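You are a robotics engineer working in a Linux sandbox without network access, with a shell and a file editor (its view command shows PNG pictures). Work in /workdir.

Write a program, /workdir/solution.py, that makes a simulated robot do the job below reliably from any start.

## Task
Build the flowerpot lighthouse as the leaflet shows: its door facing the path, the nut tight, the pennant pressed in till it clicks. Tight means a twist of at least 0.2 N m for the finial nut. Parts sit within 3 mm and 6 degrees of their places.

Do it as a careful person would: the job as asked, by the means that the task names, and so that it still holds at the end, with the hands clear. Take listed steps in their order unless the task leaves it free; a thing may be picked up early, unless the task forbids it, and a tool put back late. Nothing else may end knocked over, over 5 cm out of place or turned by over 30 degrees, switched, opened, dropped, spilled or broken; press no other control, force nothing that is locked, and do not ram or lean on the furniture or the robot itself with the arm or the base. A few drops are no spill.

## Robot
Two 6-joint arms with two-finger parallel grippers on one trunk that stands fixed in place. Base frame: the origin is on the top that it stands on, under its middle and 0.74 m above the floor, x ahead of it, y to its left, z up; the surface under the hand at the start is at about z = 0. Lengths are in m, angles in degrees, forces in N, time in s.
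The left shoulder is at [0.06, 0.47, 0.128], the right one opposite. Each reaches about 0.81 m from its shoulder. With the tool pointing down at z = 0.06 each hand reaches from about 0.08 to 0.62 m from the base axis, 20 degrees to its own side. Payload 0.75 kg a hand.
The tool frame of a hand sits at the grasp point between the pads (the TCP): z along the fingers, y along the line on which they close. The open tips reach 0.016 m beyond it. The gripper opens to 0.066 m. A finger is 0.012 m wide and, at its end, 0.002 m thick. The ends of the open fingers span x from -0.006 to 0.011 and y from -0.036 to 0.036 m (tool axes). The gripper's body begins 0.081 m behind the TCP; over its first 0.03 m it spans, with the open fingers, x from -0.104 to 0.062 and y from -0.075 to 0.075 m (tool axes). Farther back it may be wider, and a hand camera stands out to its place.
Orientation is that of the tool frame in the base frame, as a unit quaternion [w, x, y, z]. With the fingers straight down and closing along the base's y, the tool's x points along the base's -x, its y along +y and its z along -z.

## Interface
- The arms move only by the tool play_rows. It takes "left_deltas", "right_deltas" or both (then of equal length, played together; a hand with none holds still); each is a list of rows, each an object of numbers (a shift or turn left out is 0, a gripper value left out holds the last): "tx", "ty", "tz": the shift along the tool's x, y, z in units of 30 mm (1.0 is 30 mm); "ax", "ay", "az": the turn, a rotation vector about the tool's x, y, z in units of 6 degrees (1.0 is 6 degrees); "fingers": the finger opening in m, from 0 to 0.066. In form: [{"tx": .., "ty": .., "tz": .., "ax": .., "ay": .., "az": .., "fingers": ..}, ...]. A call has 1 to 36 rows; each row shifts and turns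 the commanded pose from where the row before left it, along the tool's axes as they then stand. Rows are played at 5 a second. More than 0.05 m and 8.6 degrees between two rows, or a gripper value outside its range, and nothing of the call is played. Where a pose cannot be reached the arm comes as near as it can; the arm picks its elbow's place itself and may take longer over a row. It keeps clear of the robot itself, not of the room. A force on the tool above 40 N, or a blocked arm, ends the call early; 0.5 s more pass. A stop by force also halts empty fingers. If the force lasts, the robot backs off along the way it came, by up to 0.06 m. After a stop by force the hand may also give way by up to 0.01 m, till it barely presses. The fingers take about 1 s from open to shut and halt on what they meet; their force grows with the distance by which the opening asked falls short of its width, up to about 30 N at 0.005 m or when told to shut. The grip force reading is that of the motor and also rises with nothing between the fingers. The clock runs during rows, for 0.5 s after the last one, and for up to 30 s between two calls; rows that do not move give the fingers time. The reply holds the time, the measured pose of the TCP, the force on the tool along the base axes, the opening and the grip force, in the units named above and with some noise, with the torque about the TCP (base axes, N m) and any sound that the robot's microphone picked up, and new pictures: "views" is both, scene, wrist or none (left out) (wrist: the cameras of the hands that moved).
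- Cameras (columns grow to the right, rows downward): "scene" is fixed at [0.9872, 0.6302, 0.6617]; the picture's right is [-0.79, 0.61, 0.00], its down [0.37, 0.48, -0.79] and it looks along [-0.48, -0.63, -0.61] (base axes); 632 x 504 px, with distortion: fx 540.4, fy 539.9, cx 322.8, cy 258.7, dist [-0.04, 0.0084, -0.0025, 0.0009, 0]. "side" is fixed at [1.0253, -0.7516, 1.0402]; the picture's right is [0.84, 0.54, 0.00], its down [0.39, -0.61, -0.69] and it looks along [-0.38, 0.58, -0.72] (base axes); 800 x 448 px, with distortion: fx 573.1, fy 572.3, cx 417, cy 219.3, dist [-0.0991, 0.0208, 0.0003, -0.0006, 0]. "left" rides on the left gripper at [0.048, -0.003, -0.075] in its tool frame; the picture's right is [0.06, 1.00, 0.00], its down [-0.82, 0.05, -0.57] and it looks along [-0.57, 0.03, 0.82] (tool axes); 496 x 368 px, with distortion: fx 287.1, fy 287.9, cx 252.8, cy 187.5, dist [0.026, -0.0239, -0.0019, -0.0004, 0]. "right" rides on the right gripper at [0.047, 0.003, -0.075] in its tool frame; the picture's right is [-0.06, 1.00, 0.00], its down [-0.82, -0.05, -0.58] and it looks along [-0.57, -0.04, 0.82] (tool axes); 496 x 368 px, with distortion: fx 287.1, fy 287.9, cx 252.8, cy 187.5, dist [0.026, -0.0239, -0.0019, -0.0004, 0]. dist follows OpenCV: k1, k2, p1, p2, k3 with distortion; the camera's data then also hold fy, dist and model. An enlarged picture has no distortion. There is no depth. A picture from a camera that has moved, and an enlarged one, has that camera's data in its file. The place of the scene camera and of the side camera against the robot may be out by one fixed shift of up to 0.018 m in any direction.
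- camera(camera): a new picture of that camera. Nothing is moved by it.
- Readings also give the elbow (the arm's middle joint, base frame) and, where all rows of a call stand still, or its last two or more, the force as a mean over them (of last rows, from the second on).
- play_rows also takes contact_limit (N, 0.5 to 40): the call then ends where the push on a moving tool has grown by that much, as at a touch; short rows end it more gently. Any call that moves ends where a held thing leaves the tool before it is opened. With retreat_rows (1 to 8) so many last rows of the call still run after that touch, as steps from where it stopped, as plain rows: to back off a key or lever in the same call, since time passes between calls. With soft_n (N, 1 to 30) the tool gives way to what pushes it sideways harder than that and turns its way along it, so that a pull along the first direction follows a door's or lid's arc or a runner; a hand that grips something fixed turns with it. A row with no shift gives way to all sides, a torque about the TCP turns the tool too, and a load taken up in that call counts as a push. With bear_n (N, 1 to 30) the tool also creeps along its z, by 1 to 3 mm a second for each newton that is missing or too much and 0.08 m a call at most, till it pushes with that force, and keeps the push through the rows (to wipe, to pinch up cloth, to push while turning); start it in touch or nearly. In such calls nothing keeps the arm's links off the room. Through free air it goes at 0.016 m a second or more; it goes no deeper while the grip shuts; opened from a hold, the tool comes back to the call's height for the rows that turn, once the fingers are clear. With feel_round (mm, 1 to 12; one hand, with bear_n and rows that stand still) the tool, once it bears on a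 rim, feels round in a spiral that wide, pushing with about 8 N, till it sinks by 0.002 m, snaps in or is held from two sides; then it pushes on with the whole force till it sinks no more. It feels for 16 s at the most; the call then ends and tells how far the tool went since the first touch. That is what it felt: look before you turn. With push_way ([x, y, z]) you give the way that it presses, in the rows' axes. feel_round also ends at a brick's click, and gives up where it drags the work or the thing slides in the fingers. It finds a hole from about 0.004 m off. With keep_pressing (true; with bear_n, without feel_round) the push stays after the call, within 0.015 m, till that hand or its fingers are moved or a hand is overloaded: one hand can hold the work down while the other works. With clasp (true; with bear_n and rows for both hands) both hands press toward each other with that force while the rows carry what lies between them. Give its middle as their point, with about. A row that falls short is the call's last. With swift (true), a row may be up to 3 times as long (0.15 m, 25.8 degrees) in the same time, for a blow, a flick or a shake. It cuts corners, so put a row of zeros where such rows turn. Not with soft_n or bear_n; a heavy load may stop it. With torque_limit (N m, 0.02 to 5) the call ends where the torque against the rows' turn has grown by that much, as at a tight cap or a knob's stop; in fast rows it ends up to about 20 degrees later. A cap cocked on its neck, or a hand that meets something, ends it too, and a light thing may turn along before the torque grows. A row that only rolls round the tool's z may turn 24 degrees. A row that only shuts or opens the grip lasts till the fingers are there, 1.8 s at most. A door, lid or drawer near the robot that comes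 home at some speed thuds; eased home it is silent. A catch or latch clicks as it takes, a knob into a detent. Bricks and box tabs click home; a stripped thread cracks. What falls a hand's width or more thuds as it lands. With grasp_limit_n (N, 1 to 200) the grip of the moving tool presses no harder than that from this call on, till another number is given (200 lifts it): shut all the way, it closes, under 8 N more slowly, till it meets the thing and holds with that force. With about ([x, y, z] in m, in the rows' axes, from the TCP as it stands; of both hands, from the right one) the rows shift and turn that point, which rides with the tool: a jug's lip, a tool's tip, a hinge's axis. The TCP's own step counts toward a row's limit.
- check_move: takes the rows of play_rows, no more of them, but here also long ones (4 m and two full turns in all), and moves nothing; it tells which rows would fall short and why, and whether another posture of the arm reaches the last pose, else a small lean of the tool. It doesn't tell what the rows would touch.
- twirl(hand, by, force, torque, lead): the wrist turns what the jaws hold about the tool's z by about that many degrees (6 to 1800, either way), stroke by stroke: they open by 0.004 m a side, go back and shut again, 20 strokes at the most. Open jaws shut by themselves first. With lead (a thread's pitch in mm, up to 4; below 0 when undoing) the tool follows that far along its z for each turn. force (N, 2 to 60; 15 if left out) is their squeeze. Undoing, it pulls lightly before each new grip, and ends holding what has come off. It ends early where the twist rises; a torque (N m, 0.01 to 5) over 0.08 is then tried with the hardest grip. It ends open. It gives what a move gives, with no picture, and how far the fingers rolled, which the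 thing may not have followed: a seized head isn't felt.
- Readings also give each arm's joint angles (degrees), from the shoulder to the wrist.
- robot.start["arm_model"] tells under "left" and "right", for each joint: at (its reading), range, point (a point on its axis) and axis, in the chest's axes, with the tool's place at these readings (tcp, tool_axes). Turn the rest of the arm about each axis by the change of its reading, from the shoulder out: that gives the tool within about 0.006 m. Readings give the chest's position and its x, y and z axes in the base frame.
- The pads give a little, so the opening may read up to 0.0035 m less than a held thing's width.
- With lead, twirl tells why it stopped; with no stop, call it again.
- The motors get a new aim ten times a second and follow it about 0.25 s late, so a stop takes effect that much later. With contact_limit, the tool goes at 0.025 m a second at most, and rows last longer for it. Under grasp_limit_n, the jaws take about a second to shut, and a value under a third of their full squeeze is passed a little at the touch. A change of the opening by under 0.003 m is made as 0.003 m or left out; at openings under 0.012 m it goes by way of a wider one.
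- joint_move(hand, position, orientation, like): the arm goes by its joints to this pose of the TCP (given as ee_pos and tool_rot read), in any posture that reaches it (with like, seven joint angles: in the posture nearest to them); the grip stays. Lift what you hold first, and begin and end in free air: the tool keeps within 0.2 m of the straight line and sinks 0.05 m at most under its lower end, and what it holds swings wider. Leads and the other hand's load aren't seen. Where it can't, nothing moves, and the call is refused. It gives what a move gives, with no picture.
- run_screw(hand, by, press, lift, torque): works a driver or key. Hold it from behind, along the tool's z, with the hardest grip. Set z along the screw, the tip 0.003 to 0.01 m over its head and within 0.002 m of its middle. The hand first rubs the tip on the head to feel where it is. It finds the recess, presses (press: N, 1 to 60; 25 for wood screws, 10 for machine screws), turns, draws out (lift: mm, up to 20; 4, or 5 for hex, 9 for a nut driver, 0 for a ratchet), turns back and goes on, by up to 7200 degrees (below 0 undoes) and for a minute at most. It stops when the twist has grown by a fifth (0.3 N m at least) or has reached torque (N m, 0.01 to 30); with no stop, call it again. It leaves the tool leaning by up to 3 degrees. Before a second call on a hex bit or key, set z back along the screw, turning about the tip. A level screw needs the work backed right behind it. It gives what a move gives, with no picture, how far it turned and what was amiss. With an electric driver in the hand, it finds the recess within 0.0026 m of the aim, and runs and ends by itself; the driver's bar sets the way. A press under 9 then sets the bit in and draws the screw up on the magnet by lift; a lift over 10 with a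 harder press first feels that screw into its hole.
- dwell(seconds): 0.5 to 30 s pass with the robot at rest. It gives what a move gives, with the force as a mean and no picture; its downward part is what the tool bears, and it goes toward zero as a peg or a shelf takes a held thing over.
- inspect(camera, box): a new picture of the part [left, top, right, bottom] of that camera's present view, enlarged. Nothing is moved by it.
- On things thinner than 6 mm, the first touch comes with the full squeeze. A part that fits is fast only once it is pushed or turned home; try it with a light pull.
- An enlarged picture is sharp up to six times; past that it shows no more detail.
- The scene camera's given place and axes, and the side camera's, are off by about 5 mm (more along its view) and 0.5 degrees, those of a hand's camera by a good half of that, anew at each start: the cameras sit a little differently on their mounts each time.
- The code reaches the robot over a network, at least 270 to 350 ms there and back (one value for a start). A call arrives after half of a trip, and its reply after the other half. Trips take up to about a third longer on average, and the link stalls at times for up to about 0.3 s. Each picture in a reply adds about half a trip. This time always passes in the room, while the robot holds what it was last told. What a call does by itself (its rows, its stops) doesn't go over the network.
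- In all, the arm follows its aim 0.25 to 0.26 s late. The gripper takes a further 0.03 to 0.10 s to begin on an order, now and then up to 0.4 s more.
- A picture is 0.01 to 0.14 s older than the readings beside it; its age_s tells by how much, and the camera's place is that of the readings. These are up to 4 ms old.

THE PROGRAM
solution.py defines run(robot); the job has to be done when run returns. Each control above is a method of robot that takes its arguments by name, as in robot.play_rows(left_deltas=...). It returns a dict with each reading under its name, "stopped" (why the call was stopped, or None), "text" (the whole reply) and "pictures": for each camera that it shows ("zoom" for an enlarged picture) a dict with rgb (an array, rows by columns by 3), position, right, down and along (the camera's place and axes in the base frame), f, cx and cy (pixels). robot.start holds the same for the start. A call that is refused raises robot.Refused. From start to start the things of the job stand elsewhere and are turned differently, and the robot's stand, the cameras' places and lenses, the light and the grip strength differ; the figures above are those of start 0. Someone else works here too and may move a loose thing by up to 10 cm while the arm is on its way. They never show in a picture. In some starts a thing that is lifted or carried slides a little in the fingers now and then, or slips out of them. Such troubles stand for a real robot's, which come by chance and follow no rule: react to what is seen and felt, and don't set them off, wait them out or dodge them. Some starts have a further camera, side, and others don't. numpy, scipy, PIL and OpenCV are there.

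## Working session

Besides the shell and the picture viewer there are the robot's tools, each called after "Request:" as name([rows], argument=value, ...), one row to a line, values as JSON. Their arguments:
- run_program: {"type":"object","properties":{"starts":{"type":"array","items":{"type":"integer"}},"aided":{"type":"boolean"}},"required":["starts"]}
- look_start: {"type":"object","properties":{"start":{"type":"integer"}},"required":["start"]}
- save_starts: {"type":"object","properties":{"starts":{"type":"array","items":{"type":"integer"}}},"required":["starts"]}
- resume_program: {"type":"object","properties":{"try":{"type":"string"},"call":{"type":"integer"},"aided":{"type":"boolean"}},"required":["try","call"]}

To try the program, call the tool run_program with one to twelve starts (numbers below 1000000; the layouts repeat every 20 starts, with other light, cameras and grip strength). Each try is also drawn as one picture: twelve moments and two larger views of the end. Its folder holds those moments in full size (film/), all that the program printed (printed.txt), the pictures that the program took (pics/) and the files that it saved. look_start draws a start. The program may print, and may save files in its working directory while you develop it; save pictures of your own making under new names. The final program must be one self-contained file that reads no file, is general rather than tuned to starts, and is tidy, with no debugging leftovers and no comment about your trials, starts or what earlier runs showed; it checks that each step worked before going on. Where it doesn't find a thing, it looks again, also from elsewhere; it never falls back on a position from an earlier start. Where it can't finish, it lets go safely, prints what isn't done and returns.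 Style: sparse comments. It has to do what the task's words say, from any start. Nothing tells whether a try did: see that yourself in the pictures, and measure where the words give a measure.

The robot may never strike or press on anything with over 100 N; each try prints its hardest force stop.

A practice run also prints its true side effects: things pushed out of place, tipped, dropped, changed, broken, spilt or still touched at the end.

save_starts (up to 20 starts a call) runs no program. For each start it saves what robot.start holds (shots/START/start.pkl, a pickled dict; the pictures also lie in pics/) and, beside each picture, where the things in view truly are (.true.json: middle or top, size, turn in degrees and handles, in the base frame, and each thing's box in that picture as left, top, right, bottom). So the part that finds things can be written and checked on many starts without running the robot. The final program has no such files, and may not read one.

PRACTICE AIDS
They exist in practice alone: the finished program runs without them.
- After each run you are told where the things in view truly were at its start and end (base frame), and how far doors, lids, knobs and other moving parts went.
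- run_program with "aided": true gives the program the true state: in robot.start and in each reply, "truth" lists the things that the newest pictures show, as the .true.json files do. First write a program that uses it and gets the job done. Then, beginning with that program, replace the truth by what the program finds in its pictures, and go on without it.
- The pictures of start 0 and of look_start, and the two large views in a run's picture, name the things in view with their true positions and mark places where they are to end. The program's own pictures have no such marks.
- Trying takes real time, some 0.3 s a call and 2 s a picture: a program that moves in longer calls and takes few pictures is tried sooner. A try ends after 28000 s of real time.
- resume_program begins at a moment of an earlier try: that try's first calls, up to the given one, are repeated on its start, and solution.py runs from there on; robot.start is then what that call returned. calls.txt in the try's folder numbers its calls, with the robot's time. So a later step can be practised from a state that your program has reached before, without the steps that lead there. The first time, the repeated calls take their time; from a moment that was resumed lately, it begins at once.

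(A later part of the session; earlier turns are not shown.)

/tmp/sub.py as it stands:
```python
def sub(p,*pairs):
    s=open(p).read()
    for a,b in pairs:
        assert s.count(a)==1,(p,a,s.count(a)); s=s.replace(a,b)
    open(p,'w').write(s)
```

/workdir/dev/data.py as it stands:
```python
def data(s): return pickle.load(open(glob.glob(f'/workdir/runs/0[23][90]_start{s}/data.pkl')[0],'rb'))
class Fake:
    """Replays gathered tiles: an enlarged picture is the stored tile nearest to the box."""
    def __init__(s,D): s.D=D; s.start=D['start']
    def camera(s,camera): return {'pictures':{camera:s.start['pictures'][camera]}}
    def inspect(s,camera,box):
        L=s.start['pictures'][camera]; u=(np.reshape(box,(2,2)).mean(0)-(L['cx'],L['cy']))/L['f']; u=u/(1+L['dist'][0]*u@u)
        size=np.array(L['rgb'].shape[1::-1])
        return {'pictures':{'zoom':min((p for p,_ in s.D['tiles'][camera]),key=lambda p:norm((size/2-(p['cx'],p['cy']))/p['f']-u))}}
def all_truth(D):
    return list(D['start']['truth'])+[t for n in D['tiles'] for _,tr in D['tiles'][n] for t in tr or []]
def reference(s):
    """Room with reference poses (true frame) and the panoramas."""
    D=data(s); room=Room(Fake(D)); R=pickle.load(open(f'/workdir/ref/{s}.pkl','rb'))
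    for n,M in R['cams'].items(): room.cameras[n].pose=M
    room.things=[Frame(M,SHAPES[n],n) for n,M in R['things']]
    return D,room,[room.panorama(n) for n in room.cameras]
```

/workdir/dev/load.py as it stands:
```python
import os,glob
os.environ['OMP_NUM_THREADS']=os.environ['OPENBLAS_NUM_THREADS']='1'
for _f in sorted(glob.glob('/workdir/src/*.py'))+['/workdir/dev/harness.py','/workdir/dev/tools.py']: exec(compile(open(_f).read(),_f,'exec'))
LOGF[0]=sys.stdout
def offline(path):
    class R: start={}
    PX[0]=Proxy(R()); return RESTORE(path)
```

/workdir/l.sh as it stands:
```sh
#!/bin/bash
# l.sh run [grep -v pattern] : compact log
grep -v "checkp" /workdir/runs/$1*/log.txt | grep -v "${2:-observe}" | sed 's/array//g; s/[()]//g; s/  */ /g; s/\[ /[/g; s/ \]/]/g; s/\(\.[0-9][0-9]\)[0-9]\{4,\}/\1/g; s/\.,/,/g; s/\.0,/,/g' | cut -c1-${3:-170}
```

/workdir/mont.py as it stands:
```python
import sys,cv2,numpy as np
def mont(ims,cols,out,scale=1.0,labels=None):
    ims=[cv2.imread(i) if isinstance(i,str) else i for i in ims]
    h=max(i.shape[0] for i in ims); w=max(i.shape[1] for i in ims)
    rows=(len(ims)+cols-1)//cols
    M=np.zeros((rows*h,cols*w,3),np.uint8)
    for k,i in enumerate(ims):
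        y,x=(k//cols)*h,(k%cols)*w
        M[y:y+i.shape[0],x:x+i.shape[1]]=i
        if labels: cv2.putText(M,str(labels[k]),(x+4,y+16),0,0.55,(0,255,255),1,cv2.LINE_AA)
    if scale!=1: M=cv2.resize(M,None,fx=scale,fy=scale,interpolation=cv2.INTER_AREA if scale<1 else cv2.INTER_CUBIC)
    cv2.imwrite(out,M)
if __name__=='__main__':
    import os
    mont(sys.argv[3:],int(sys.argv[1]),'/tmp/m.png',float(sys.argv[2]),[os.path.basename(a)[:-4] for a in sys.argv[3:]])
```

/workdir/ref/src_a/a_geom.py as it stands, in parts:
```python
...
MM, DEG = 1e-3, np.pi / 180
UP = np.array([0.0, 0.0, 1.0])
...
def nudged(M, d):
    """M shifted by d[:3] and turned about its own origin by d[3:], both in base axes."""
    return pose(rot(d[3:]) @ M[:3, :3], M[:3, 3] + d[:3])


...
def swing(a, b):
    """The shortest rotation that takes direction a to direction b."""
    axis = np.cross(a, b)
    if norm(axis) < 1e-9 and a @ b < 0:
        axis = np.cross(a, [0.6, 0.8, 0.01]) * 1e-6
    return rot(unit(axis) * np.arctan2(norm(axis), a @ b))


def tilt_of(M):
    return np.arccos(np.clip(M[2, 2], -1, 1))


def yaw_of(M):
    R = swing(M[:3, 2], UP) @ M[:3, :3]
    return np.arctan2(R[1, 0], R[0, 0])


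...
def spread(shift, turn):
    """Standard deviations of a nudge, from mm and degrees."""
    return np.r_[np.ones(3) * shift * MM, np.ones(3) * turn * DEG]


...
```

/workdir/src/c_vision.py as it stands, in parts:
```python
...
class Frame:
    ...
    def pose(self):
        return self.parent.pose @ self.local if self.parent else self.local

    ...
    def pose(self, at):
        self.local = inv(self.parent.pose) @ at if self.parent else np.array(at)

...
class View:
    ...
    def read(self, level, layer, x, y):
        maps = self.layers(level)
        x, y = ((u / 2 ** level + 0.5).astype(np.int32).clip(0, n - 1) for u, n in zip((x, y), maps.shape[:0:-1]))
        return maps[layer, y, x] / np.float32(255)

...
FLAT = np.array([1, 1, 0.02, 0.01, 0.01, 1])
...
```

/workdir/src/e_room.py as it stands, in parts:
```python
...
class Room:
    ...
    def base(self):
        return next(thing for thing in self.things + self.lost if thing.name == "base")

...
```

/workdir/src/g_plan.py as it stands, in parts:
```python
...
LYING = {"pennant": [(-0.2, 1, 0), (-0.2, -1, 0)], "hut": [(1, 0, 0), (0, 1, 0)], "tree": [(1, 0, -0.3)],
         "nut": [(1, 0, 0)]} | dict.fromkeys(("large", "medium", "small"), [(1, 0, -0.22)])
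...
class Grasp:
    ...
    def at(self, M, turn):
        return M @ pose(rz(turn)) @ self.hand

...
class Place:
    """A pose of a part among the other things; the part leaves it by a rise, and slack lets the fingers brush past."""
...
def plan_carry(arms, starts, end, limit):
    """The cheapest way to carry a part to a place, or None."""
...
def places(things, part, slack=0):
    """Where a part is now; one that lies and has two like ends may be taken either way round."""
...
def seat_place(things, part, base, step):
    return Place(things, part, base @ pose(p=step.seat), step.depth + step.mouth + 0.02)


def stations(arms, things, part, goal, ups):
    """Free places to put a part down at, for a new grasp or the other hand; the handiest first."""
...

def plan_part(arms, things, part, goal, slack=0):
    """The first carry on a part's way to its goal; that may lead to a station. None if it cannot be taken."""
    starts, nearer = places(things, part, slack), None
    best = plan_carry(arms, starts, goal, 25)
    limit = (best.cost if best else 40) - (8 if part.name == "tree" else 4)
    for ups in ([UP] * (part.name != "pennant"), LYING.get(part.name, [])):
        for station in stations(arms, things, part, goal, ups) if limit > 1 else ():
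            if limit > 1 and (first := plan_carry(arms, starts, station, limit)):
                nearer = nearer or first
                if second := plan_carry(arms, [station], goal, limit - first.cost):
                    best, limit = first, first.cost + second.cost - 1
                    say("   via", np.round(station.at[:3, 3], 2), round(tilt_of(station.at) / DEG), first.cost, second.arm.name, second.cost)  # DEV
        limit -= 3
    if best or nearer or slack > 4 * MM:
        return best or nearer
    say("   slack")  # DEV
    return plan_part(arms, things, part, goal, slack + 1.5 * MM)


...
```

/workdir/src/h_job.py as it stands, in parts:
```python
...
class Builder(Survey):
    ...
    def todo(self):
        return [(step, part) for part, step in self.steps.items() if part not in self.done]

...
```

```bash
cd /workdir; for r in runs/0*_start*03 runs/0*_start3 runs/0*_start2023; do [ -f $r/log.txt ] && { echo $r; grep -h "PLAN base\|PLAN hut\|via\|slack" $r/log.txt | head -6 | cut -c1-150; }; done; cat runs/050_start5003/review.txt | head -40 | cut -c1-220; cat dev/harness.py | head -120
```

```text
runs/039_start103
[52 122s] PLAN base right 0.3 lean 40 0 190.0 90 90 [418.2 -38.2  -0. ]
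[138 325s] PLAN hut left 3.0 lean 132 0 18.0 170 180 [334.5  90.   16. ]
[159 388s] PLAN hut left 2.9 lean 132 0 18.0 190 180 [ 350.3 -133.1   16. ]
[180 454s]    via [ 0.4 -0.2  0. ] 0 2.6622470227565875 right 0.2950233962085467
[180 454s]    via [ 0.6 -0.1  0. ] 0 1.3956618441350512 right 0.3169836037652771
[180 454s] PLAN hut right 1.4 lean 47 1 18.0 180 0 [ 570. -150.    0.]
runs/042_start1003
[65 120s] PLAN base right 0.3 lean 40 0 190.0 90 90 [423.2 -37.7   0. ]
[79 158s] PLAN base right 0.4 lean 47 0 190.0 90 90 [479.1 -31.7   0. ]
[102 220s] PLAN base right 0.2 lean 40 0 190.0 50 50 [406.1 -47.3   0. ]
[162 341s] PLAN hut left 2.0 lean 144 0 18.0 170 180 [540.  124.5  23.7]
[185 402s] PLAN hut left 10.1 lean 75 1 12.0 200 180 [559.5 105.   23.7]
[209 469s] PLAN base right 0.3 lean 30 0 190.0 30 30 [390.6 -59.9   0. ]
runs/046_start2003
runs/050_start5003
[60 147s] PLAN base right 0.3 lean 40 0 190.0 90 90 [418.7 -33.2   0. ]
[118 316s] PLAN hut left 6.0 lean 132 0 18.0 170 180 [334.5  90.   16. ]
[139 380s]    slack
[139 380s]    slack
[139 380s]    slack
[147 428s]    slack
runs/032_start3
[65 114s] PLAN base right 0.3 lean 40 0 190.0 90 90 [427.9 -39.    0. ]
runs/036_start3
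[63 113s] PLAN base right 0.3 lean 40 0 190.0 90 90 [427.8 -38.9   0. ]
[126 258s] PLAN hut left 2.0 lean 144 0 18.0 170 180 [540.  124.5  23.5]
[149 320s] PLAN hut left 8.0 lean 75 1 18.0 200 180 [559.5 105.   23.5]
[180 403s] PLAN base right 0.4 lean 30 0 190.0 20 20 [383.3 -66.7   0. ]
[201 462s] PLAN hut left 0.8 lean 47 0 18.0 180 180 [389.6   5.2  22.3]
runs/047_start2023
[64 112s] PLAN base right 0.7 lean 47 0 190.0 150 150 [416.7 -51.4   0. ]
[143 263s] PLAN hut left 2.0 lean 144 0 18.0 170 180 [540.  124.5  23.6]
[166 320s] PLAN hut left 13.6 lean 75 1 12.0 200 180 [559.5 105.   23.6]
[183 360s]    via [0.5 0.1 0. ] 0 7.190464123599542 left 0.2565745010952195
[183 360s]    via [0.5 0.4 0. ] 0 6.087419625316205 left 0.25477059712830286
[183 360s] PLAN hut left 6.1 lean 60 0 18.0 200 0 [525. 405.   0.]
59 base 0.81 0.97 198
59 large 0.0 0.5 0
59 medium 0.0 0.5 0
59 small 0.0 0.5 0
59 roof 0.76 0.98 125
59 hut 0.73 0.84 50
59 bead 0.69 0.91 102
59 nut 0.76 0.56 60
59 spacer 0.0 0.5 0
59 saucer 0.69 0.96 122
59 tree 0.73 0.92 57
59 pennant 0.67 0.9 80
59 spacer 0.0 0.5 0
59 tube 0.65 0.7 33
60 base 0.77 0.97 86
60 large 0.0 0.5 0
60 medium 0.0 0.5 0
60 small 0.0 0.5 0
60 roof 0.75 0.98 125
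60 hut 0.0 0.5 0
60 bead 0.74 0.93 117
60 nut 0.0 0.5 0
60 spacer 0.0 0.5 0
60 saucer 0.8 0.95 216
60 tree 0.73 0.91 57
60 pennant 0.78 0.87 132
60 spacer 0.0 0.5 0
60 tube 0.0 0.7 0
117 base 0.83 0.94 218
117 large 0.0 0.5 0
117 medium 0.0 0.5 0
117 small 0.0 0.5 0
117 roof 0.76 0.97 125
117 hut 0.0 0.5 0
117 bead 0.76 0.76 106
117 nut 0.0 0.5 0
117 spacer 0.0 0.5 0
117 saucer 0.78 0.93 216
117 tree 0.77 0.94 87
117 pennant 0.0 0.5 0


# ================================================================ DEV harness
import pickle,time,os,sys,traceback,glob
np.set_printoptions(precision=1,suppress=True,linewidth=200,legacy="1.25")
NAMES={'lighthouse base':'base','large tower pot':'large','medium tower pot':'medium','small tower pot':'small','wooden spacer':'spacer','gallery saucer':'saucer','lamp bead':'bead','lantern tube':'tube','lantern roof':'roof','toy hut':'hut','toy tree':'tree','finial nut':'nut','blue pennant':'pennant','ware board':'board','leaflet':'leaflet'}
class Proxy:
    def __init__(s,r,n=0): s.r,s.n,s.start,s.clock,s.truth,s.last=r,n,r.start,0,{},None; s.take(r.start)
    def take(s,rep):
        s.clock=rep.get('clock',s.clock); s.last=rep if 'left_moment' in rep else s.last
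        if rep.get('truth'): s.truth=rep['truth']
    def __getattr__(s,k):
        f=getattr(s.r,k)
        if k=='Refused': return f
        def g(**kw):
            rep=f(**kw); s.n+=1; s.take(rep)
            snd=[l for l in rep.get('text','').split('\n') if not l.startswith(('stops so far','clock','left_','right_','chest','left joints','right joints','truth')) and k not in('camera','inspect')]
            if snd or rep.get('stopped'): say('   !!',[l[:200] for l in snd][:3],rep.get('stopped'))
            return rep
        return g
PX=[None]; LOGF=[None]; NPIC=[0]
def say(*a):
    if LOGF[0] is None: LOGF[0]=open('log.txt','a')
    p=PX[0]; print('[%d %.0fs]'%((p.n,p.clock) if p else (0,0)),*a,file=LOGF[0],flush=True)
def dev_overlay(view,things,others=(),size=None):
    im=view.rgb[:,:,::-1].copy(); g=np.clip(110/im.mean(),1,2.2); im=(255*(im/255.)**(1/g**0.8)).astype(np.uint8)
    for t in things:
        p,n=view.outline(t,[*things,*others],120)
        for u in view.project(p): cv2.circle(im,tuple(int(x*16) for x in u),14,(0,255,0) if t.name!='finger' else (255,0,255),-1,cv2.LINE_AA,4)
    return cv2.resize(im,None,fx=400/im.shape[0],fy=400/im.shape[0],interpolation=cv2.INTER_AREA)
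def dev_save(tag,views,things,others=()):
    os.makedirs('dbg',exist_ok=True); im=np.hstack([dev_overlay(v,things,others) for v in views]); NPIC[0]+=1
    name='%04d_%s'%(PX[0].n if PX[0] else NPIC[0],tag); cv2.putText(im,name,(4,16),0,0.55,(0,255,255),1,cv2.LINE_AA); cv2.imwrite('dbg/'+name+'.jpg',im)
def LOG(room,tag,arm,views,things,score,d):
    sc={t.name:round(float(s),2) for t,s in score.items()} if isinstance(score,dict) else round(float(score),2)
    say('  ',tag,arm.name if arm else '',sc,'moved',d/spread(1,1))
    dev_save(tag,views,list(dict.fromkeys([*things,*(room.named('base') if room else []),*(arm.fingers.values() if arm else [])])),room.things if room else ())
def JOINTS(arm,aim,way,goal,learn):
    with open('joints.txt','a') as f: print(arm.sign,learn,int(arm.held is not None),*np.r_[aim,way,goal,arm.q,arm.aim,arm.force,arm.moment,arm.push].round(6),file=f)
class Pk(pickle.Pickler):
    def persistent_id(s,o):
        if isinstance(o,Proxy): return ('robot',)
        if isinstance(o,type) and globals().get(o.__name__) is o and o.__module__==Proxy.__module__: return ('class',o.__name__)
        if isinstance(o,Place): return ('none',)
        if isinstance(o,Shape):
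            for k,v in SHAPES.items():
                if v is o: return ('SHAPES',k)
            for k,v in LINKS.items():
                if v is o: return ('LINKS',k)
            for k,v in FINGERS.items():
                if v is o: return ('FINGERS',k)
            if o is PALM: return ('class','PALM')
class Up(pickle.Unpickler):
    def persistent_load(s,p): return None if p[0]=='none' else PX[0] if p[0]=='robot' else globals()[p[1]] if p[0]=='class' else globals()[p[0]][p[1]]
def CHECK(state,label):
    with open('ck_%04d_%s.pkl'%(PX[0].n,label),'wb') as f: Pk(f,2).dump(state)
    say('== checkpoint',label)
def RESTORE(path):
    PX[0].n=int(os.path.basename(path)[3:7]); B=Up(open(path,'rb')).load(); B.__dict__.setdefault('doubted',None)
    return B
def true_things(T):
    out=[]
    for t in T:
        if t['name'] in NAMES and 'size' in t and not any(norm(np.array(t['centre'])-o.t['centre'])<1e-6 for o in out) and abs(t['centre'][1])<0.6:
            n=NAMES[t['name']]; s=SHAPES[n]; R=rz(t['yaw']*DEG); c=np.array(t['centre'],float)-UP*0.0005
            f=Frame(pose(R,c-R@s.middle),s,n); f.t=t; out.append(f)
    return out
def aided_survey(room):
    T=list(PX[0].start['truth'])
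    for a in room.arms: room.travel(a,a.solve(leaning(a.shoulder*[1,1,0]+[0.27,0,0.3],0,10*DEG)),WIDE)
    wide=[]
    for p in((0.52,-0.28,0.02),(0.52,0,0.08),(0.52,0.27,0.02)):
        for n in room.cameras: wide.append(room.zoom(n,np.array(p),0.2)); T+=PX[0].truth
    th=room.things=true_things(T)
    big=room.named('base','board'); up=[t for t in th if t.t['tilt']==0 and t.name not in('tube','board','base','leaflet')]
    m0={c:c.pose for c in room.cameras.values()}|{t:t.pose for t in th}
    for c in room.cameras.values(): say('cam',locate(c,big+up,[v for v in wide if v.camera is c],spread(10,0.4),rounds=3,enough=0.6))
    fr={c:spread(15,0.6) for c in room.cameras.values()}|{t:np.r_[[1*MM]*2,.3*MM,1e-4,1e-4,1*DEG] for t in big+up}
    fit(big+up,wide,fr,means=m0); fit(big+up,wide,fr,means=m0)
    for t in th:
        if t.t['tilt']>0:
            views=room.watch(np.array(t.t['centre']),0.05); best=None; cen=np.array(t.t['centre'])
            for a in np.arange(0,360,30)*DEG:
              for sp in ((0,) if t.name not in('pennant',) else (90,-90)):
                R=rot(np.array([np.cos(a),np.sin(a),0])*t.t['tilt']*DEG)@rz(t.t['yaw']*DEG if t.name!='pennant' else a+(sp+90)*DEG)
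                t.pose=pose(R,cen-R@t.shape.middle); hunt(t,[t],views,spread(2,8),th,200); fit([t],views,{t:spread(2,8)},th); s=match([t],views,th)[0]
                if best is None or s>best[0]: best=s,t.pose
            t.pose=best[1]
    say('things',[(t.name,round(match([t],wide,th)[0],2)) for t in th]); dev_save('survey',wide[:3],th); dev_save('survey2',wide[3:],th)
def TRUE(name):
    T=[t for t in PX[0].truth if NAMES.get(t['name'])==name and 'size' in t]
    return [(np.array(t['centre'])*1000,t['yaw'],t['tilt']) for t in T]
def REVIEWED(room,thing,views,edges,colour,count):
    with open('review.txt','a') as f: print(PX[0].n,thing.name,round(edges,2),round(colour,2),count,file=f)
    if count>30 and (edges<(0.55 if thing is room.doubted or thing is room.base and count>150 else 0.4) or colour<0.33): say('   ALARM',thing.name,round(edges,2),round(colour,2),count); dev_save('alarm',views,[thing],room.things)
def FOUND(room,thing,was,score,views):
    say('   find',thing.name,round(score,2),thing.middle/MM,round(tilt_of(thing.pose)/DEG),'was',carry(was,thing.shape.middle)/MM,TRUE(thing.name)); dev_save('find',views,[t for t in room.lost if thing in t.lineage()],room.things)
real_run=run
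def run(robot):
    PX[0]=Proxy(robot); t0=time.process_time()
    try: dev_main(PX[0])
    except Exception: say(traceback.format_exc()); print(traceback.format_exc()[-600:])
    print('cpu',time.process_time()-t0)
def SURVEYED(room,views):
    say('surveyed',[(t.name,round(quality(t,views,room.things),2),round(tilt_of(t.pose)/DEG)) for t in room.things],'lost',[t.name for t in room.lost])
    if PX[0] and len(views)<3:
        os.makedirs('dbg',exist_ok=True)
        for k,v in enumerate(views):
            im=v.rgb[:,:,::-1].copy()
            for t in room.things:
                for u in v.project(v.outline(t,room.things)[0]): cv2.circle(im,tuple(int(x) for x in u),1,(0,255,0),-1)
            cv2.imwrite('dbg/%04d_survey%d.jpg'%(PX[0].n,k),im)
LIMIT=dict(picks=8,troubles=10)
def limited():
    picks=collections.Counter(); pick,recover=Builder.pick,Builder.recover
    def p(s,part,plan):
        picks[part]+=1
        if picks[part]>LIMIT['picks']: raise RuntimeError('dev limit: picks')
        pick(s,part,plan)
    def r(s):
```

View /workdir/runs/050_start5003/film.png

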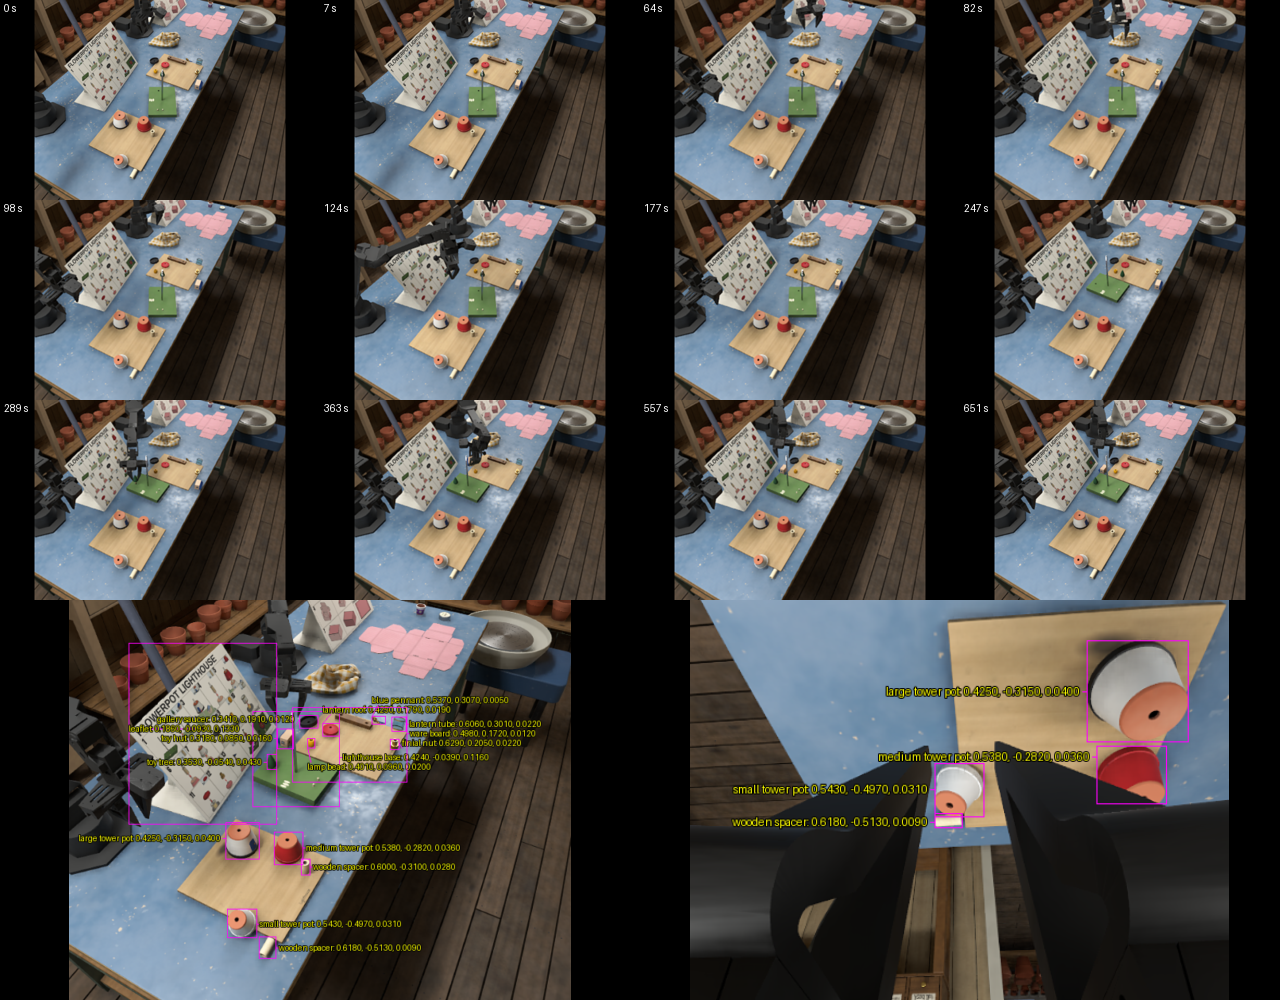

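```bash
cd /workdir; cat > /tmp/t1.py <<'E'
exec(open('/workdir/dev/load.py').read())
import time
B=offline('runs/050_start5003/ck_0116_tree.pkl')
for t in B.things: print(t.name,t.middle/MM,round(tilt_of(t.pose)/DEG),round(yaw_of(t.pose)/DEG))
step,part=B.todo[0]
print(part.pose[:3,:3].round(2).tolist())
seat=seat_place(B.things,part,B.base.pose,step)
starts=places(B.things,part)
t0=time.time()
print('direct',plan_carry(B.arms,starts,seat,25))
for ups in ([UP],LYING['hut']):
    n=0
    for st in stations(B.arms,B.things,part,seat,ups):
        n+=1
        f=plan_carry(B.arms,starts,st,36)
        if f:
            s=plan_carry(B.arms,[st],seat,36)
            print(n,st.at[:3,3]/MM,st.at[:3,2].round(2).tolist(),round(f.cost,1),f.arm.name,round(f.grasp.lean/DEG),s and round(s.cost,1))
    print(ups,n,time.time()-t0)
E
python3 /tmp/t1.py 2>&1 | cut -c1-160 | head -90
```

```text
base [419.48 -32.88 115.49] 0 -2
board [494.71 176.79   3.73] 0 -92
board [ 493.97 -364.94    3.74] 0 -90
leaflet [177.72 -86.46 132.83] 0 96
rack [466.8  262.45  15.25] 0 -1
large [ 418.97 -309.38   39.11] 0 141
medium [ 532.31 -276.88   34.98] 0 1
small [ 536.23 -492.49   30.01] 18 49
roof [421.54 185.32  17.04] 0 1
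hut [672.46 112.8   15.73] 88 -174
bead [397.54 101.3   19.02] 0 -3
nut [625.87 209.29  21.01] 0 -44
spacer [ 594.38 -305.45   27.02] 0 4
clutter [310.  450.   17.5] 0 0
clutter [545.  645.   17.5] 0 0
saucer [337.27 197.49  10.86] 13 -1
tree [348.71 -48.03  41.31] 1 -103
pennant [533.8  312.28   3.53] 77 26
spacer [ 612.02 -509.34    9.28] 89 -88
tube [603.12 306.49  20.34] 19 -136
[[-0.03, 0.12, 0.99], [0.0, -0.99, 0.12], [1.0, 0.01, 0.03]]
direct None
[array([0., 0., 1.])] 84 1.9399676322937012
1 [334.5  90.   16. ] [-1.0, 0.0, 0.0] 6.0 left 132 None
2 [331.89  99.75  16.  ] [-0.87, -0.5, 0.0] 2.3 left 144 None
3 [324.75 106.89  16.  ] [-0.5, -0.87, 0.0] 3.9 left 132 None
4 [315.  109.5  16. ] [-0.0, -1.0, 0.0] 2.7 left 144 None
10 [315.   70.5  16. ] [0.0, 1.0, 0.0] 12.3 left 120 None
12 [331.89  80.25  16.  ] [-0.87, 0.5, 0.0] 18.1 left 120 None
28 [540.   124.5   23.73] [-0.0, -1.0, 0.0] 2.0 left 144 None
29 [530.25 121.89  23.73] [0.5, -0.87, 0.0] 2.4 left 144 None
30 [523.11 114.75  23.73] [0.87, -0.5, 0.0] 3.9 left 132 None
31 [520.5  105.    23.73] [1.0, -0.0, 0.0] 2.1 left 144 None
32 [523.11  95.25  23.73] [0.87, 0.5, 0.0] 2.7 left 144 None
53 [650.25 421.89  16.  ] [0.5, -0.87, 0.0] 2.0 left 144 None
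54 [643.11 414.75  16.  ] [0.87, -0.5, 0.0] 2.4 left 144 None
55 [640.5 405.   16. ] [1.0, -0.0, 0.0] 4.1 left 132 None
56 [643.11 395.25  16.  ] [0.87, 0.5, 0.0] 2.4 left 144 None
57 [650.25 388.11  16.  ] [0.5, 0.87, 0.0] 3.6 left 132 None
75 [534.75 181.89  23.73] [-0.5, -0.87, 0.0] 3.3 left 144 None
76 [525.   184.5   23.73] [-0.0, -1.0, 0.0] 2.6 left 144 None
77 [515.25 181.89  23.73] [0.5, -0.87, 0.0] 3.2 left 144 None
78 [508.11 174.75  23.73] [0.87, -0.5, 0.0] 4.8 left 144 None
79 [505.5  165.    23.73] [1.0, -0.0, 0.0] 3.1 left 144 None
80 [508.11 155.25  23.73] [0.87, 0.5, 0.0] 1.9 left 144 None
81 [515.25 148.11  23.73] [0.5, 0.87, 0.0] 13.4 left 120 None
97 [499.5 405.   16. ] [-1.0, 0.0, 0.0] 9.0 left 120 None
98 [496.89 414.75  16.  ] [-0.87, -0.5, 0.0] 6.5 left 132 None
99 [489.75 421.89  16.  ] [-0.5, -0.87, 0.0] 1.8 left 144 None
100 [480.  424.5  16. ] [-0.0, -1.0, 0.0] 1.9 left 144 None
101 [470.25 421.89  16.  ] [0.5, -0.87, 0.0] 3.5 left 144 None
102 [463.11 414.75  16.  ] [0.87, -0.5, 0.0] 4.6 left 132 None
103 [460.5 405.   16. ] [1.0, -0.0, 0.0] 7.0 left 132 None
104 [463.11 395.25  16.  ] [0.87, 0.5, 0.0] 4.1 left 132 None
105 [470.25 388.11  16.  ] [0.5, 0.87, 0.0] 2.2 left 144 None
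106 [480.  385.5  16. ] [0.0, 1.0, 0.0] 1.9 left 144 None
107 [489.75 388.11  16.  ] [-0.5, 0.87, 0.0] 3.9 left 132 None
108 [496.89 395.25  16.  ] [-0.87, 0.5, 0.0] 8.6 left 120 None
124 [600.  424.5  16. ] [-0.0, -1.0, 0.0] 1.9 left 144 None
125 [590.25 421.89  16.  ] [0.5, -0.87, 0.0] 2.1 left 144 None
126 [583.11 414.75  16.  ] [0.87, -0.5, 0.0] 2.7 left 144 None
127 [580.5 405.   16. ] [1.0, -0.0, 0.0] 3.5 left 144 None
128 [583.11 395.25  16.  ] [0.87, 0.5, 0.0] 2.5 left 144 None
129 [590.25 388.11  16.  ] [0.5, 0.87, 0.0] 3.7 left 132 None
130 [600.  385.5  16. ] [0.0, 1.0, 0.0] 10.4 left 120 None
[(1, 0, 0), (0, 1, 0)] 144 10.013325214385986
```

```bash
cd /workdir; wc -l dev/*.py; cat dev/mc2.py; cat dev/dry.py; cat dev/sub.py; ls ref
```

```text
   15 dev/colours.py
   17 dev/data.py
   29 dev/dims0.py
   25 dev/dry.py
   11 dev/e1.py
   32 dev/e10.py
   16 dev/e11.py
    6 dev/e12.py
   18 dev/e13.py
   25 dev/e14.py
   42 dev/e15.py
   13 dev/e2.py
   17 dev/e3.py
   17 dev/e4.py
   17 dev/e5.py
   33 dev/e6.py
   35 dev/e7.py
   37 dev/e8.py
   24 dev/e9.py
   29 dev/errfit.py
   71 dev/fitdims.py
    1 dev/full.py
   36 dev/gather.py
   37 dev/grip.py
   37 dev/grip2.py
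  124 dev/harness.py
   44 dev/kin0.py
    7 dev/load.py
   27 dev/mc.py
   31 dev/mc2.py
   21 dev/mkref.py
   43 dev/mock.py
    9 dev/names.py
   17 dev/noside.py
   14 dev/plunge.py
    3 dev/rec.py
   15 dev/replay.py
   19 dev/rnd.py
   14 dev/steps.py
    5 dev/sub.py
   22 dev/tools.py
   11 dev/top.py
   34 dev/tsurvey.py
    2 dev/txt.py
    9 dev/verify.py
   15 dev/why.py
   20 dev/why2.py
   18 dev/wristcal.py
 1164 total
exec(open('/workdir/dev/load.py').read())
np.set_printoptions(precision=3)
rng=np.random.default_rng(int(sys.argv[1])); T0=time.time(); only=sys.argv[3:]
cks=[f for f in glob.glob('/workdir/runs/03[67]_*/ck_*')+glob.glob('/workdir/runs/042_*/ck_*') if not f.endswith(('flag.pkl','pennant.pkl','surveyed.pkl'))]
def say(*a): pass
REST={'saucer':[UP,-UP],'roof':[UP,(0.29,0,-0.96)],'spacer':[UP,(1,0,0)],'bead':[UP,(1,0,0)],'tube':[UP,(1,0,0)],'nut':[UP,-UP,(1,0,-.3)],'pennant':[(-0.2,1,0)],
 'tree':[(1,0,-.3),(1,0,.35)],'hut':[UP,(1,0,0),(0,1,0)]}|dict.fromkeys(('large','medium','small'),[UP,-UP,(1,0,-.22)])
res=collections.defaultdict(list)
while time.time()-T0<float(sys.argv[2]):
    f=cks[rng.integers(len(cks))]; B=offline(f)
    if not B.todo: continue
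    st,p=B.todo[0]; others=[t for t in B.things if t is not p]
    if p not in B.things or only and p.name not in only: continue
    was=p.middle; k=rng.integers(len(REST[p.name])); up=unit(np.array(REST[p.name][k],float))
    for _ in range(200):
        R=rz(rng.uniform(0,7))@swing(up,UP); spot=(was+(B.base.middle-was)*rng.uniform(0,1)+rng.normal(size=3)*.04)*[1,1,0]; p.pose=pose(R,spot+lowest(p.shape,R))
        sk=carry(p.pose,p.shape.skin(4*MM)[0]); fl=floor_under(sk,others)
        if np.ptp(fl)>0 or not .25<spot[0]<.68: continue
        p.pose=shifted(p.pose,UP*(fl[0]+.0003)); sk=sk+UP*(fl[0]+.0003)
        if min(t.distance(sk+UP*.002).min() for t in others if t.name!='board')>.001: break
    else: continue
    near=min((t.distance(sk).min(),t.name) for t in others if t.name not in('board','base')); t=time.time(); ok=0; at=p.middle
    for n in range(4):
        G=seat_place(B.things,p,B.base.pose,st); P=plan_part(B.arms,B.things,p,G)
        if not P: break
        if P.end is G: ok=n+1; break
        p.pose=P.end.at
        if p.name in DISCS and tilt_of(p.pose)>.5: p.pose=pose(p=np.r_[p.middle[:2],floor_under(p.middle[None],others)[0]])
    res[p.name,k].append(ok)
    if not ok: print(f.split('/')[-2],p.name,k,at,'floor',round(fl[0]/MM),'near',round(near[0]/MM),near[1],'steps',n,round(time.time()-t),flush=True)
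for k in sorted(res): print(k[0],int(k[1]),collections.Counter(res[k]).most_common())
exec(open('/workdir/dev/load.py').read()); exec(open('/workdir/dev/data.py').read())
def layout(s):
    class R: start=pickle.load(open(f'/workdir/shots/{s}/start.pkl','rb'))
    room=Survey(R); F=pickle.load(open(f'/workdir/ref/found{s}.pkl','rb'))
    room.things=[Frame(M,SHAPES[n],n) if n!='clutter' else Frame(np.eye(4),Shape(Block(M/MM,'cloth')),n) for n,M in F['things']]
    return room
def dry(room):
    txt=''; tot=0; done=[]
    pool=list(room.things); todo=[]
    for st in STEPS: todo.append((st,[t for t in pool if t.name==st.name][0])); pool.remove(todo[-1][1])
    for k,(st,part) in enumerate(todo):
        t0=time.process_time(); b=room.base
        for _ in range(3*(k==0)):
            c=plan_base(room.arms,room.things,b,todo[k:])
            if not c: break
            txt+=' MOVE(%s%.1f %s %d)'%(c.arm.name[0].upper(),c.cost,((c.end.at-b.pose)[:2,3]*1000).round().astype(int),round(wrap(yaw_of(c.end.at)-yaw_of(b.pose))/DEG)); b.pose=c.end.at
        if k==0: txt+=' %s'%np.array([a.reach(b.pose) for a in room.arms])
        G=seat_place(room.things,part,room.base.pose,st); P=plan_part(room.arms,room.things,part,G)
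        txt+=' %s:'%st.name[:3]+('%s%.1f/%d'%(P.arm.name[0].upper(),P.cost,round(P.grasp.lean/DEG))+'+'*(P.end is not G) if P else 'NONE')+('(%.0fs)'%(time.process_time()-t0) if time.process_time()-t0>8 else '')
        part.pose=room.base.pose@pose(p=st.seat); part.ride(room.base)
    return txt
if __name__=='__main__':
    for s in map(int,sys.argv[1:]):
        room=layout(s); b=room.base
        print(s,b.pose[:2,3],round(yaw_of(b.pose)/DEG),np.array([a.reach(b.pose) for a in room.arms]),dry(room),flush=True)
def sub(p,*pairs):
    s=open(p).read()
    for a,b in pairs:
        assert s.count(a)==1,(p,a,s.count(a)); s=s.replace(a,b)
    open(p,'w').write(s)
0.pkl
1.pkl
10.pkl
11.pkl
12.pkl
13.pkl
14.pkl
15.pkl
16.pkl
17.pkl
18.pkl
19.pkl
2.pkl
3.pkl
4.pkl
5.pkl
6.pkl
7.pkl
8.pkl
9.pkl
colours.pkl
final_a.py
found0.pkl
found1.pkl
found10.pkl
found11.pkl
found12.pkl
found13.pkl
found14.pkl
found15.pkl
found16.pkl
found17.pkl
found18.pkl
found19.pkl
found2.pkl
found3.pkl
found4.pkl
found5.pkl
found6.pkl
found7.pkl
found8.pkl
found9.pkl
src_a
```

```bash
cd /workdir; cp src/g_plan.py /tmp/g_plan_old.py; cat > /tmp/e.py <<'E'
exec(open('/workdir/dev/sub.py').read())
sub('/workdir/src/g_plan.py',
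('''def plan_part(arms, things, part, goal, slack=0):
    """The first carry on a part's way to its goal; that may lead to a station. None if it cannot be taken."""
    starts, nearer = places(things, part, slack), None
''','''def prospect(arms, things, part, plan):
    """The cost of a carry to a station, and of taking the part from there and holding it upright."""
    at = plan.end.at
    upright = Place(things, part, pose(swing(at[:3, 2], UP) @ at[:3, :3], at[:3, 3] + UP * 0.02))
    onward = plan_carry(arms, [plan.end], upright, 20)
    return plan.cost + (onward.cost if onward else 30)


def plan_part(arms, things, part, goal, slack=0):
    """The first carry on a part's way to its goal; that may lead to a station. None if it cannot be taken."""
    starts, detours = places(things, part, slack), []
'''),
("                nearer = nearer or first\n","                detours.append(first)\n"),
('''    if best or nearer or slack > 4 * MM:
        return best or nearer
''','''    if best or detours or slack > 4 * MM:
        return best or min(detours, key=lambda plan: prospect(arms, things, part, plan), default=None)
'''))
E
python3 /tmp/e.py; cat > /tmp/t2.py <<'E'
exec(open('/workdir/dev/load.py').read())
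if len(sys.argv)>2: exec(open('/tmp/g_plan_old.py').read())
def say(*a): pass
rng=np.random.default_rng(0)
for trial in range(int(sys.argv[1])):
    B=offline('runs/050_start5003/ck_0116_tree.pkl')
    st,p=B.todo[0]; txt=''; t0=time.time()
    p.pose=nudged(p.pose,rng.normal(size=6)*spread(4,8)*FLAT*(trial>0))
    for n in range(5):
        G=seat_place(B.things,p,B.base.pose,st); P=plan_part(B.arms,B.things,p,G)
        if not P: txt+=' NONE'; break
        txt+=' | %s%.1f/%d %s %s'%(P.arm.name[0],P.cost,P.grasp.lean/DEG,(P.end.at[:2,3]/MM).round(),P.end.at[:3,2].round(1))
        if P.end is G: txt+=' OK'; break
        p.pose=nudged(P.end.at,rng.normal(size=6)*spread(3,5)*FLAT)
    print(txt,round(time.time()-t0),flush=True)
E
(python3 /tmp/t2.py 6 > /tmp/new.txt 2>&1 & python3 /tmp/t2.py 6 old > /tmp/old.txt 2>&1; wait); echo NEW; cat /tmp/new.txt; echo OLD; cat /tmp/old.txt
```

```text
NEW
 | l1.9/144 [480. 425.] [-0. -1.  0.] | l0.8/52 [540. 105.] [0. 0. 1.] | l0.8/52 [490. -48.] [0. 0. 1.] OK 19
 | l1.9/144 [480. 425.] [-0. -1.  0.] | l0.8/52 [540. 105.] [0. 0. 1.] | l0.9/52 [490. -48.] [0. 0. 1.] OK 18
 | l4.5/144 [480. 386.] [0. 1. 0.] | l1.6/40 [315.  90.] [0. 0. 1.] | r0.9/40 [490. -48.] [0. 0. 1.] OK 20
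 | l0.9/144 [480. 425.] [-0. -1.  0.] | l0.8/52 [540. 105.] [0. 0. 1.] | l0.9/52 [490. -48.] [0. 0. 1.] OK 18
 | l3.5/144 [480. 425.] [-0. -1.  0.] | l1.5/29 [315.  90.] [0. 0. 1.] | r1.3/40 [490. -48.] [0. 0. 1.] OK 18
 | l2.3/144 [480. 425.] [-0. -1.  0.] | l0.8/52 [540. 105.] [0. 0. 1.] | l0.9/52 [490. -48.] [0. 0. 1.] OK 19
OLD
 | l6.0/132 [334.  90.] [-1.  0.  0.] NONE 59
 | l4.0/132 [334.  90.] [-1.  0.  0.] NONE 57
 | l7.8/132 [334.  90.] [-1.  0.  0.] NONE 59
 | l8.9/132 [334.  90.] [-1.  0.  0.] NONE 57
 | l8.8/132 [334.  90.] [-1.  0.  0.] NONE 66
 | l5.7/132 [334.  90.] [-1.  0.  0.] NONE 70
```

```bash
cd /workdir; sed -e "s|^np.set_printoptions(precision=3)|np.set_printoptions(precision=3)\nif os.environ.get('OLD'): exec(open('/tmp/g_plan_old.py').read())\nnoise=np.random.default_rng(5); N=[0]|" -e "s|while time.time()-T0<float(sys.argv\[2\]):|while N[0]<int(sys.argv[2]):|" -e "s|        p.pose=P.end.at|        p.pose=nudged(P.end.at,noise.normal(size=6)*spread(2,4)*FLAT)|" -e "s|    res\[p.name,k\].append(ok)|    res[p.name,k].append(ok); N[0]+=1|" -e "s|^cks=\[f for f in \(.*\) if not f.endswith|cks=[f for f in sorted(\1) if not f.endswith|" dev/mc2.py > dev/mc3.py; (timeout 3000 python3 dev/mc3.py 7 160 hut tree pennant large medium nut > /tmp/new.txt 2>&1 & OLD=1 timeout 3000 python3 dev/mc3.py 7 160 hut tree pennant large medium nut > /tmp/old.txt 2>&1 &) ; ./l.sh 050_start5005 'search\|fingers\|learn' 150 | sed -n '/PLAN medium/,$p' | head -70
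```

```text
[205 469s] PLAN medium right 0.8 lean 47 0 46.0 260 230 [451.3 9.1 75.]
[209 481s] observe1 right {'medium': 0.85} moved [0.3 -0.5 0.1 0.3 0.1 -0.2]
[211 488s] at grasp [-0.4 0.8 0.1 -0.2 0.2 0.] [1.4 0.4 -2.]
[212 490s] shut 52.1 49.0 [1.1 0.8 0.2] 13.6
[217 503s] observe1 right {'medium': 0.76, 'base': 0.72} moved [0.4 -0.8 1.6 -0.1 0.3 0.]
[217 503s] seen [0.9 0.8 66.4] 0.25 [1.1 1.1 0.6]
[223 513s] observe1 right {'medium': 0.72, 'base': 0.84} moved [1.9 -1.4 1.9 -0.1 0. 0.3]
[223 513s] seen [-1.6 1.1 6.1] 0.04 [1.1 1.4 -0.3]
[227 519s] observe1 right {'medium': 0.69, 'base': 0.85} moved [1.4 -1.2 1.6 -0.1 0. 0.2]
[227 519s] seen [-0.8 1.2 6.4] 0.31 [0.6 0. -1.5]
[236 533s] observe1 right {'medium': 0.69, 'base': 0.84} moved [0.4 -0.6 0.5 -0.1 0.1 0.]
[236 533s] seen [-0.8 1.9 5.] 0.23 [3.5 -0.4 0.4]
[245 547s] observe1 right {'medium': 0.67, 'base': 0.85} moved [0.8 -0.8 1.3 0. 0.2 -0.]
[245 547s] seen [-0.7 0.2 6.9] 0.25 [1.8 1.7 1.6]
[248 552s] observe1 right {'medium': 0.65, 'base': 0.85} moved [0.7 -0.8 1.3 -0.1 -0. 0.]
[248 552s] seen [-2.3 -0.2 7.7] 0.58 [0.2 -0.9 8.3]
[258 569s] observe1 right {'medium': 0.65, 'base': 0.85} moved [0.8 -0.8 0.7 -0.1 0.1 0.1]
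[258 569s] seen [-1.1 0.1 8.5] 0.16 [0.6 -0.4 4.8]
[267 584s] observe1 right {'medium': 0.64, 'base': 0.86} moved [0.4 -0.6 0.8 0. 0. 0.]
[267 584s] seen [-0.9 0.7 9.1] 0.50 [1.7 -0.2 10.3]
[276 600s] observe1 right {'medium': 0.62, 'base': 0.86} moved [0.4 -0.6 1. -0.1 0.1 0.1]
[276 600s] seen [-1. 1. 9.9] 1.42 [1.8 1.5 10.8]
[285 615s] observe1 right {'medium': 0.63, 'base': 0.86} moved [0.4 -0.3 0. -0. 0. 0.]
[285 615s] seen [-0.4 0.8 10.1] 0.50 [2.3 0.3 12.4]
[288 620s] observe1 right {'medium': 0.56, 'base': 0.86} moved [-0.1 0.2 -0. 0. -0.2 0.]
[288 620s] seen [-0.6 0. 9.1] 2.97 [0.2 -0.8 18.7]
[298 638s] observe1 right {'medium': 0.71, 'base': 0.86} moved [-0.4 0.4 -0. 0.2 0.4 0.3]
[298 638s] seen [1.1 -0.7 9.9] 0.43 [1. 2.3 12.]
[307 653s] observe1 right {'medium': 0.69, 'base': 0.86} moved [-0.2 0.3 -0.5 0.1 0.4 0.2]
[307 653s] seen [0.6 0.1 9.6] 1.07 [-2.2 2.6 12.3]
[316 668s] observe1 right {'medium': 0.7, 'base': 0.86} moved [-0.2 0.6 0.2 0.1 0.3 -0.5]
[316 668s] seen [-0.3 1.1 9.5] 0.52 [-1.9 2.9 11.2]
[316 668s] TROUBLE the medium does not go in ['persist', 'mount', 'move', 'insert']
[324 689s] observe1 right {'medium': 0.84} moved [-0.3 -0.5 -0.6 0.8 0.1 -0.3]
[333 710s] PLAN medium right 0.8 lean 47 0 46.0 260 230 [451.4 8.8 75.]
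[337 719s] observe1 right {'medium': 0.83} moved [0.4 -0.7 0.3 0.4 0.1 -0.3]
[340 726s] at grasp [0.4 0.4 0.2 0.1 -0.3 0.2] [0.4 0.7 0.2]
[341 729s] shut 52.1 49.0 [0.9 0.4 -0.4] 13.5
[346 743s] observe1 right {'medium': 0.75, 'base': 0.73} moved [0.2 -0.2 1.1 0. 0.3 -0.2]
[346 743s] seen [4.5 -1.9 70.1] 0.72 [0.6 1. 0.5]
[356 761s] observe3 right {'medium': 0.71, 'base': 0.77} moved [2.2 -1.8 1.9 -0.3 0.1 0.4]
[356 761s] seen [-1.9 4.3 0.9] 0.76 [-0.6 0.3 -0.7]
[360 768s] observe1 right {'medium': 0.69, 'base': 0.77} moved [1.4 -1.4 2. -0.1 0.1 0.2]
[360 768s] seen [-0.8 1.3 5.6] 0.40 [0.5 0.7 -0.1]
[364 773s] observe1 right {'medium': 0.67, 'base': 0.77} moved [0.8 -0.9 1. -0.1 0.1 0.1]
[364 773s] seen [-0.7 1.3 6.9] 0.50 [1. 1.4 0.6]
[373 787s] observe1 right {'medium': 0.66, 'base': 0.78} moved [0.7 -1.3 1.3 -0.1 0.2 -0.]
[373 787s] seen [0.7 1.9 7.5] 1.24 [-1.4 -0.7 1.1]
[382 802s] observe1 right {'medium': 0.64, 'base': 0.79} moved [1.1 -0.8 1.2 -0.1 0.1 0.1]
[382 802s] seen [-0.9 0.6 8.6] 0.68 [0.2 -0.3 4.1]
[391 818s] observe1 right {'medium': 0.6, 'base': 0.79} moved [1.1 -1.4 1.6 -0. 0.2 -0.]
[391 818s] seen [-1.5 1.6 10.1] 2.58 [1. 1.2 9.9]
[401 835s] observe3 right {'medium': 0.55, 'base': 0.79} moved [0.3 -0.4 0.5 -0.1 -0.2 0.2]
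[401 835s] seen [-1.2 0.9 9.1] 7.80 [3.5 1.2 10.9]
[410 852s] observe1 right {'medium': 0.67, 'base': 0.78} moved [-0.7 0.2 -0. 0. 0.7 0.6]
[410 852s] seen [2. -1.1 10.5] 1.66 [0.4 -0.3 11.4]
[420 869s] observe3 right {'medium': 0.61, 'base': 0.8} moved [0.2 0.6 -0.3 -0.1 -0.7 -0.3]
[420 869s] seen [1.2 -1.3 9.4] 5.11 [-0.9 1.9 10.4]
[429 886s] observe3 right {'medium': 0.6, 'base': 0.79} moved [0.2 0.2 -0.5 -0.4 0.3 -0.8]
[429 886s] seen [0.3 -0.8 9.] 7.50 [-1.7 1.1 10.2]
[432 891s] observe1 right {'medium': 0.58, 'base': 0.78} moved [-1. -0.7 -0.9 -0.5 0.1 1.4]
[432 891s] seen [0.5 -1.5 10.1] 1.35 [-2.3 -1.6 17.5]
[443 910s] observe1 right {'medium': 0.57, 'base': 0.79} moved [-0.6 -0.3 -0.1 -0.3 0.3 0.6]
[443 910s] seen [-1. 2.1 10.4] 1.44 [1.7 2. 12.6]
[443 910s] TROUBLE the medium does not go in ['persist', 'mount', 'move', 'insert']
[451 934s] swing [0.3, 0.33, 0.49, 0.85, 0.85, 0.85, 0.37, 0.35, 0.26, 0.21, 0.19, 0.17, 0.13]
[451 934s] observe7 right {'medium': 0.84} moved [-0.2 -0.6 -0.6 0.6 -0. -0.3]
[459 958s] ALARM base 0.12 0.73 129
[460 958s] find base 0.79 [456.3 26.3 115.] 0 was [451.2 9.4 116.5] []
[461 958s] PLAN medium right 0.9 lean 47 0 46.0 270 210 [456.3 26.3 73.8]
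```

```bash
cd /workdir/runs/050_start5005/dbg; ls | sed -n '/0217/,+12p'; python3 ../../../mont.py 1 1.3 0223_observe1.jpg 0245_observe1.jpg 0276_observe1.jpg
```

```text
0217_observe1.jpg
0223_observe1.jpg
0227_observe1.jpg
0236_observe1.jpg
0245_observe1.jpg
0248_observe1.jpg
0258_observe1.jpg
0267_observe1.jpg
0276_observe1.jpg
0285_observe1.jpg
0288_observe1.jpg
0298_observe1.jpg
0307_observe1.jpg
```

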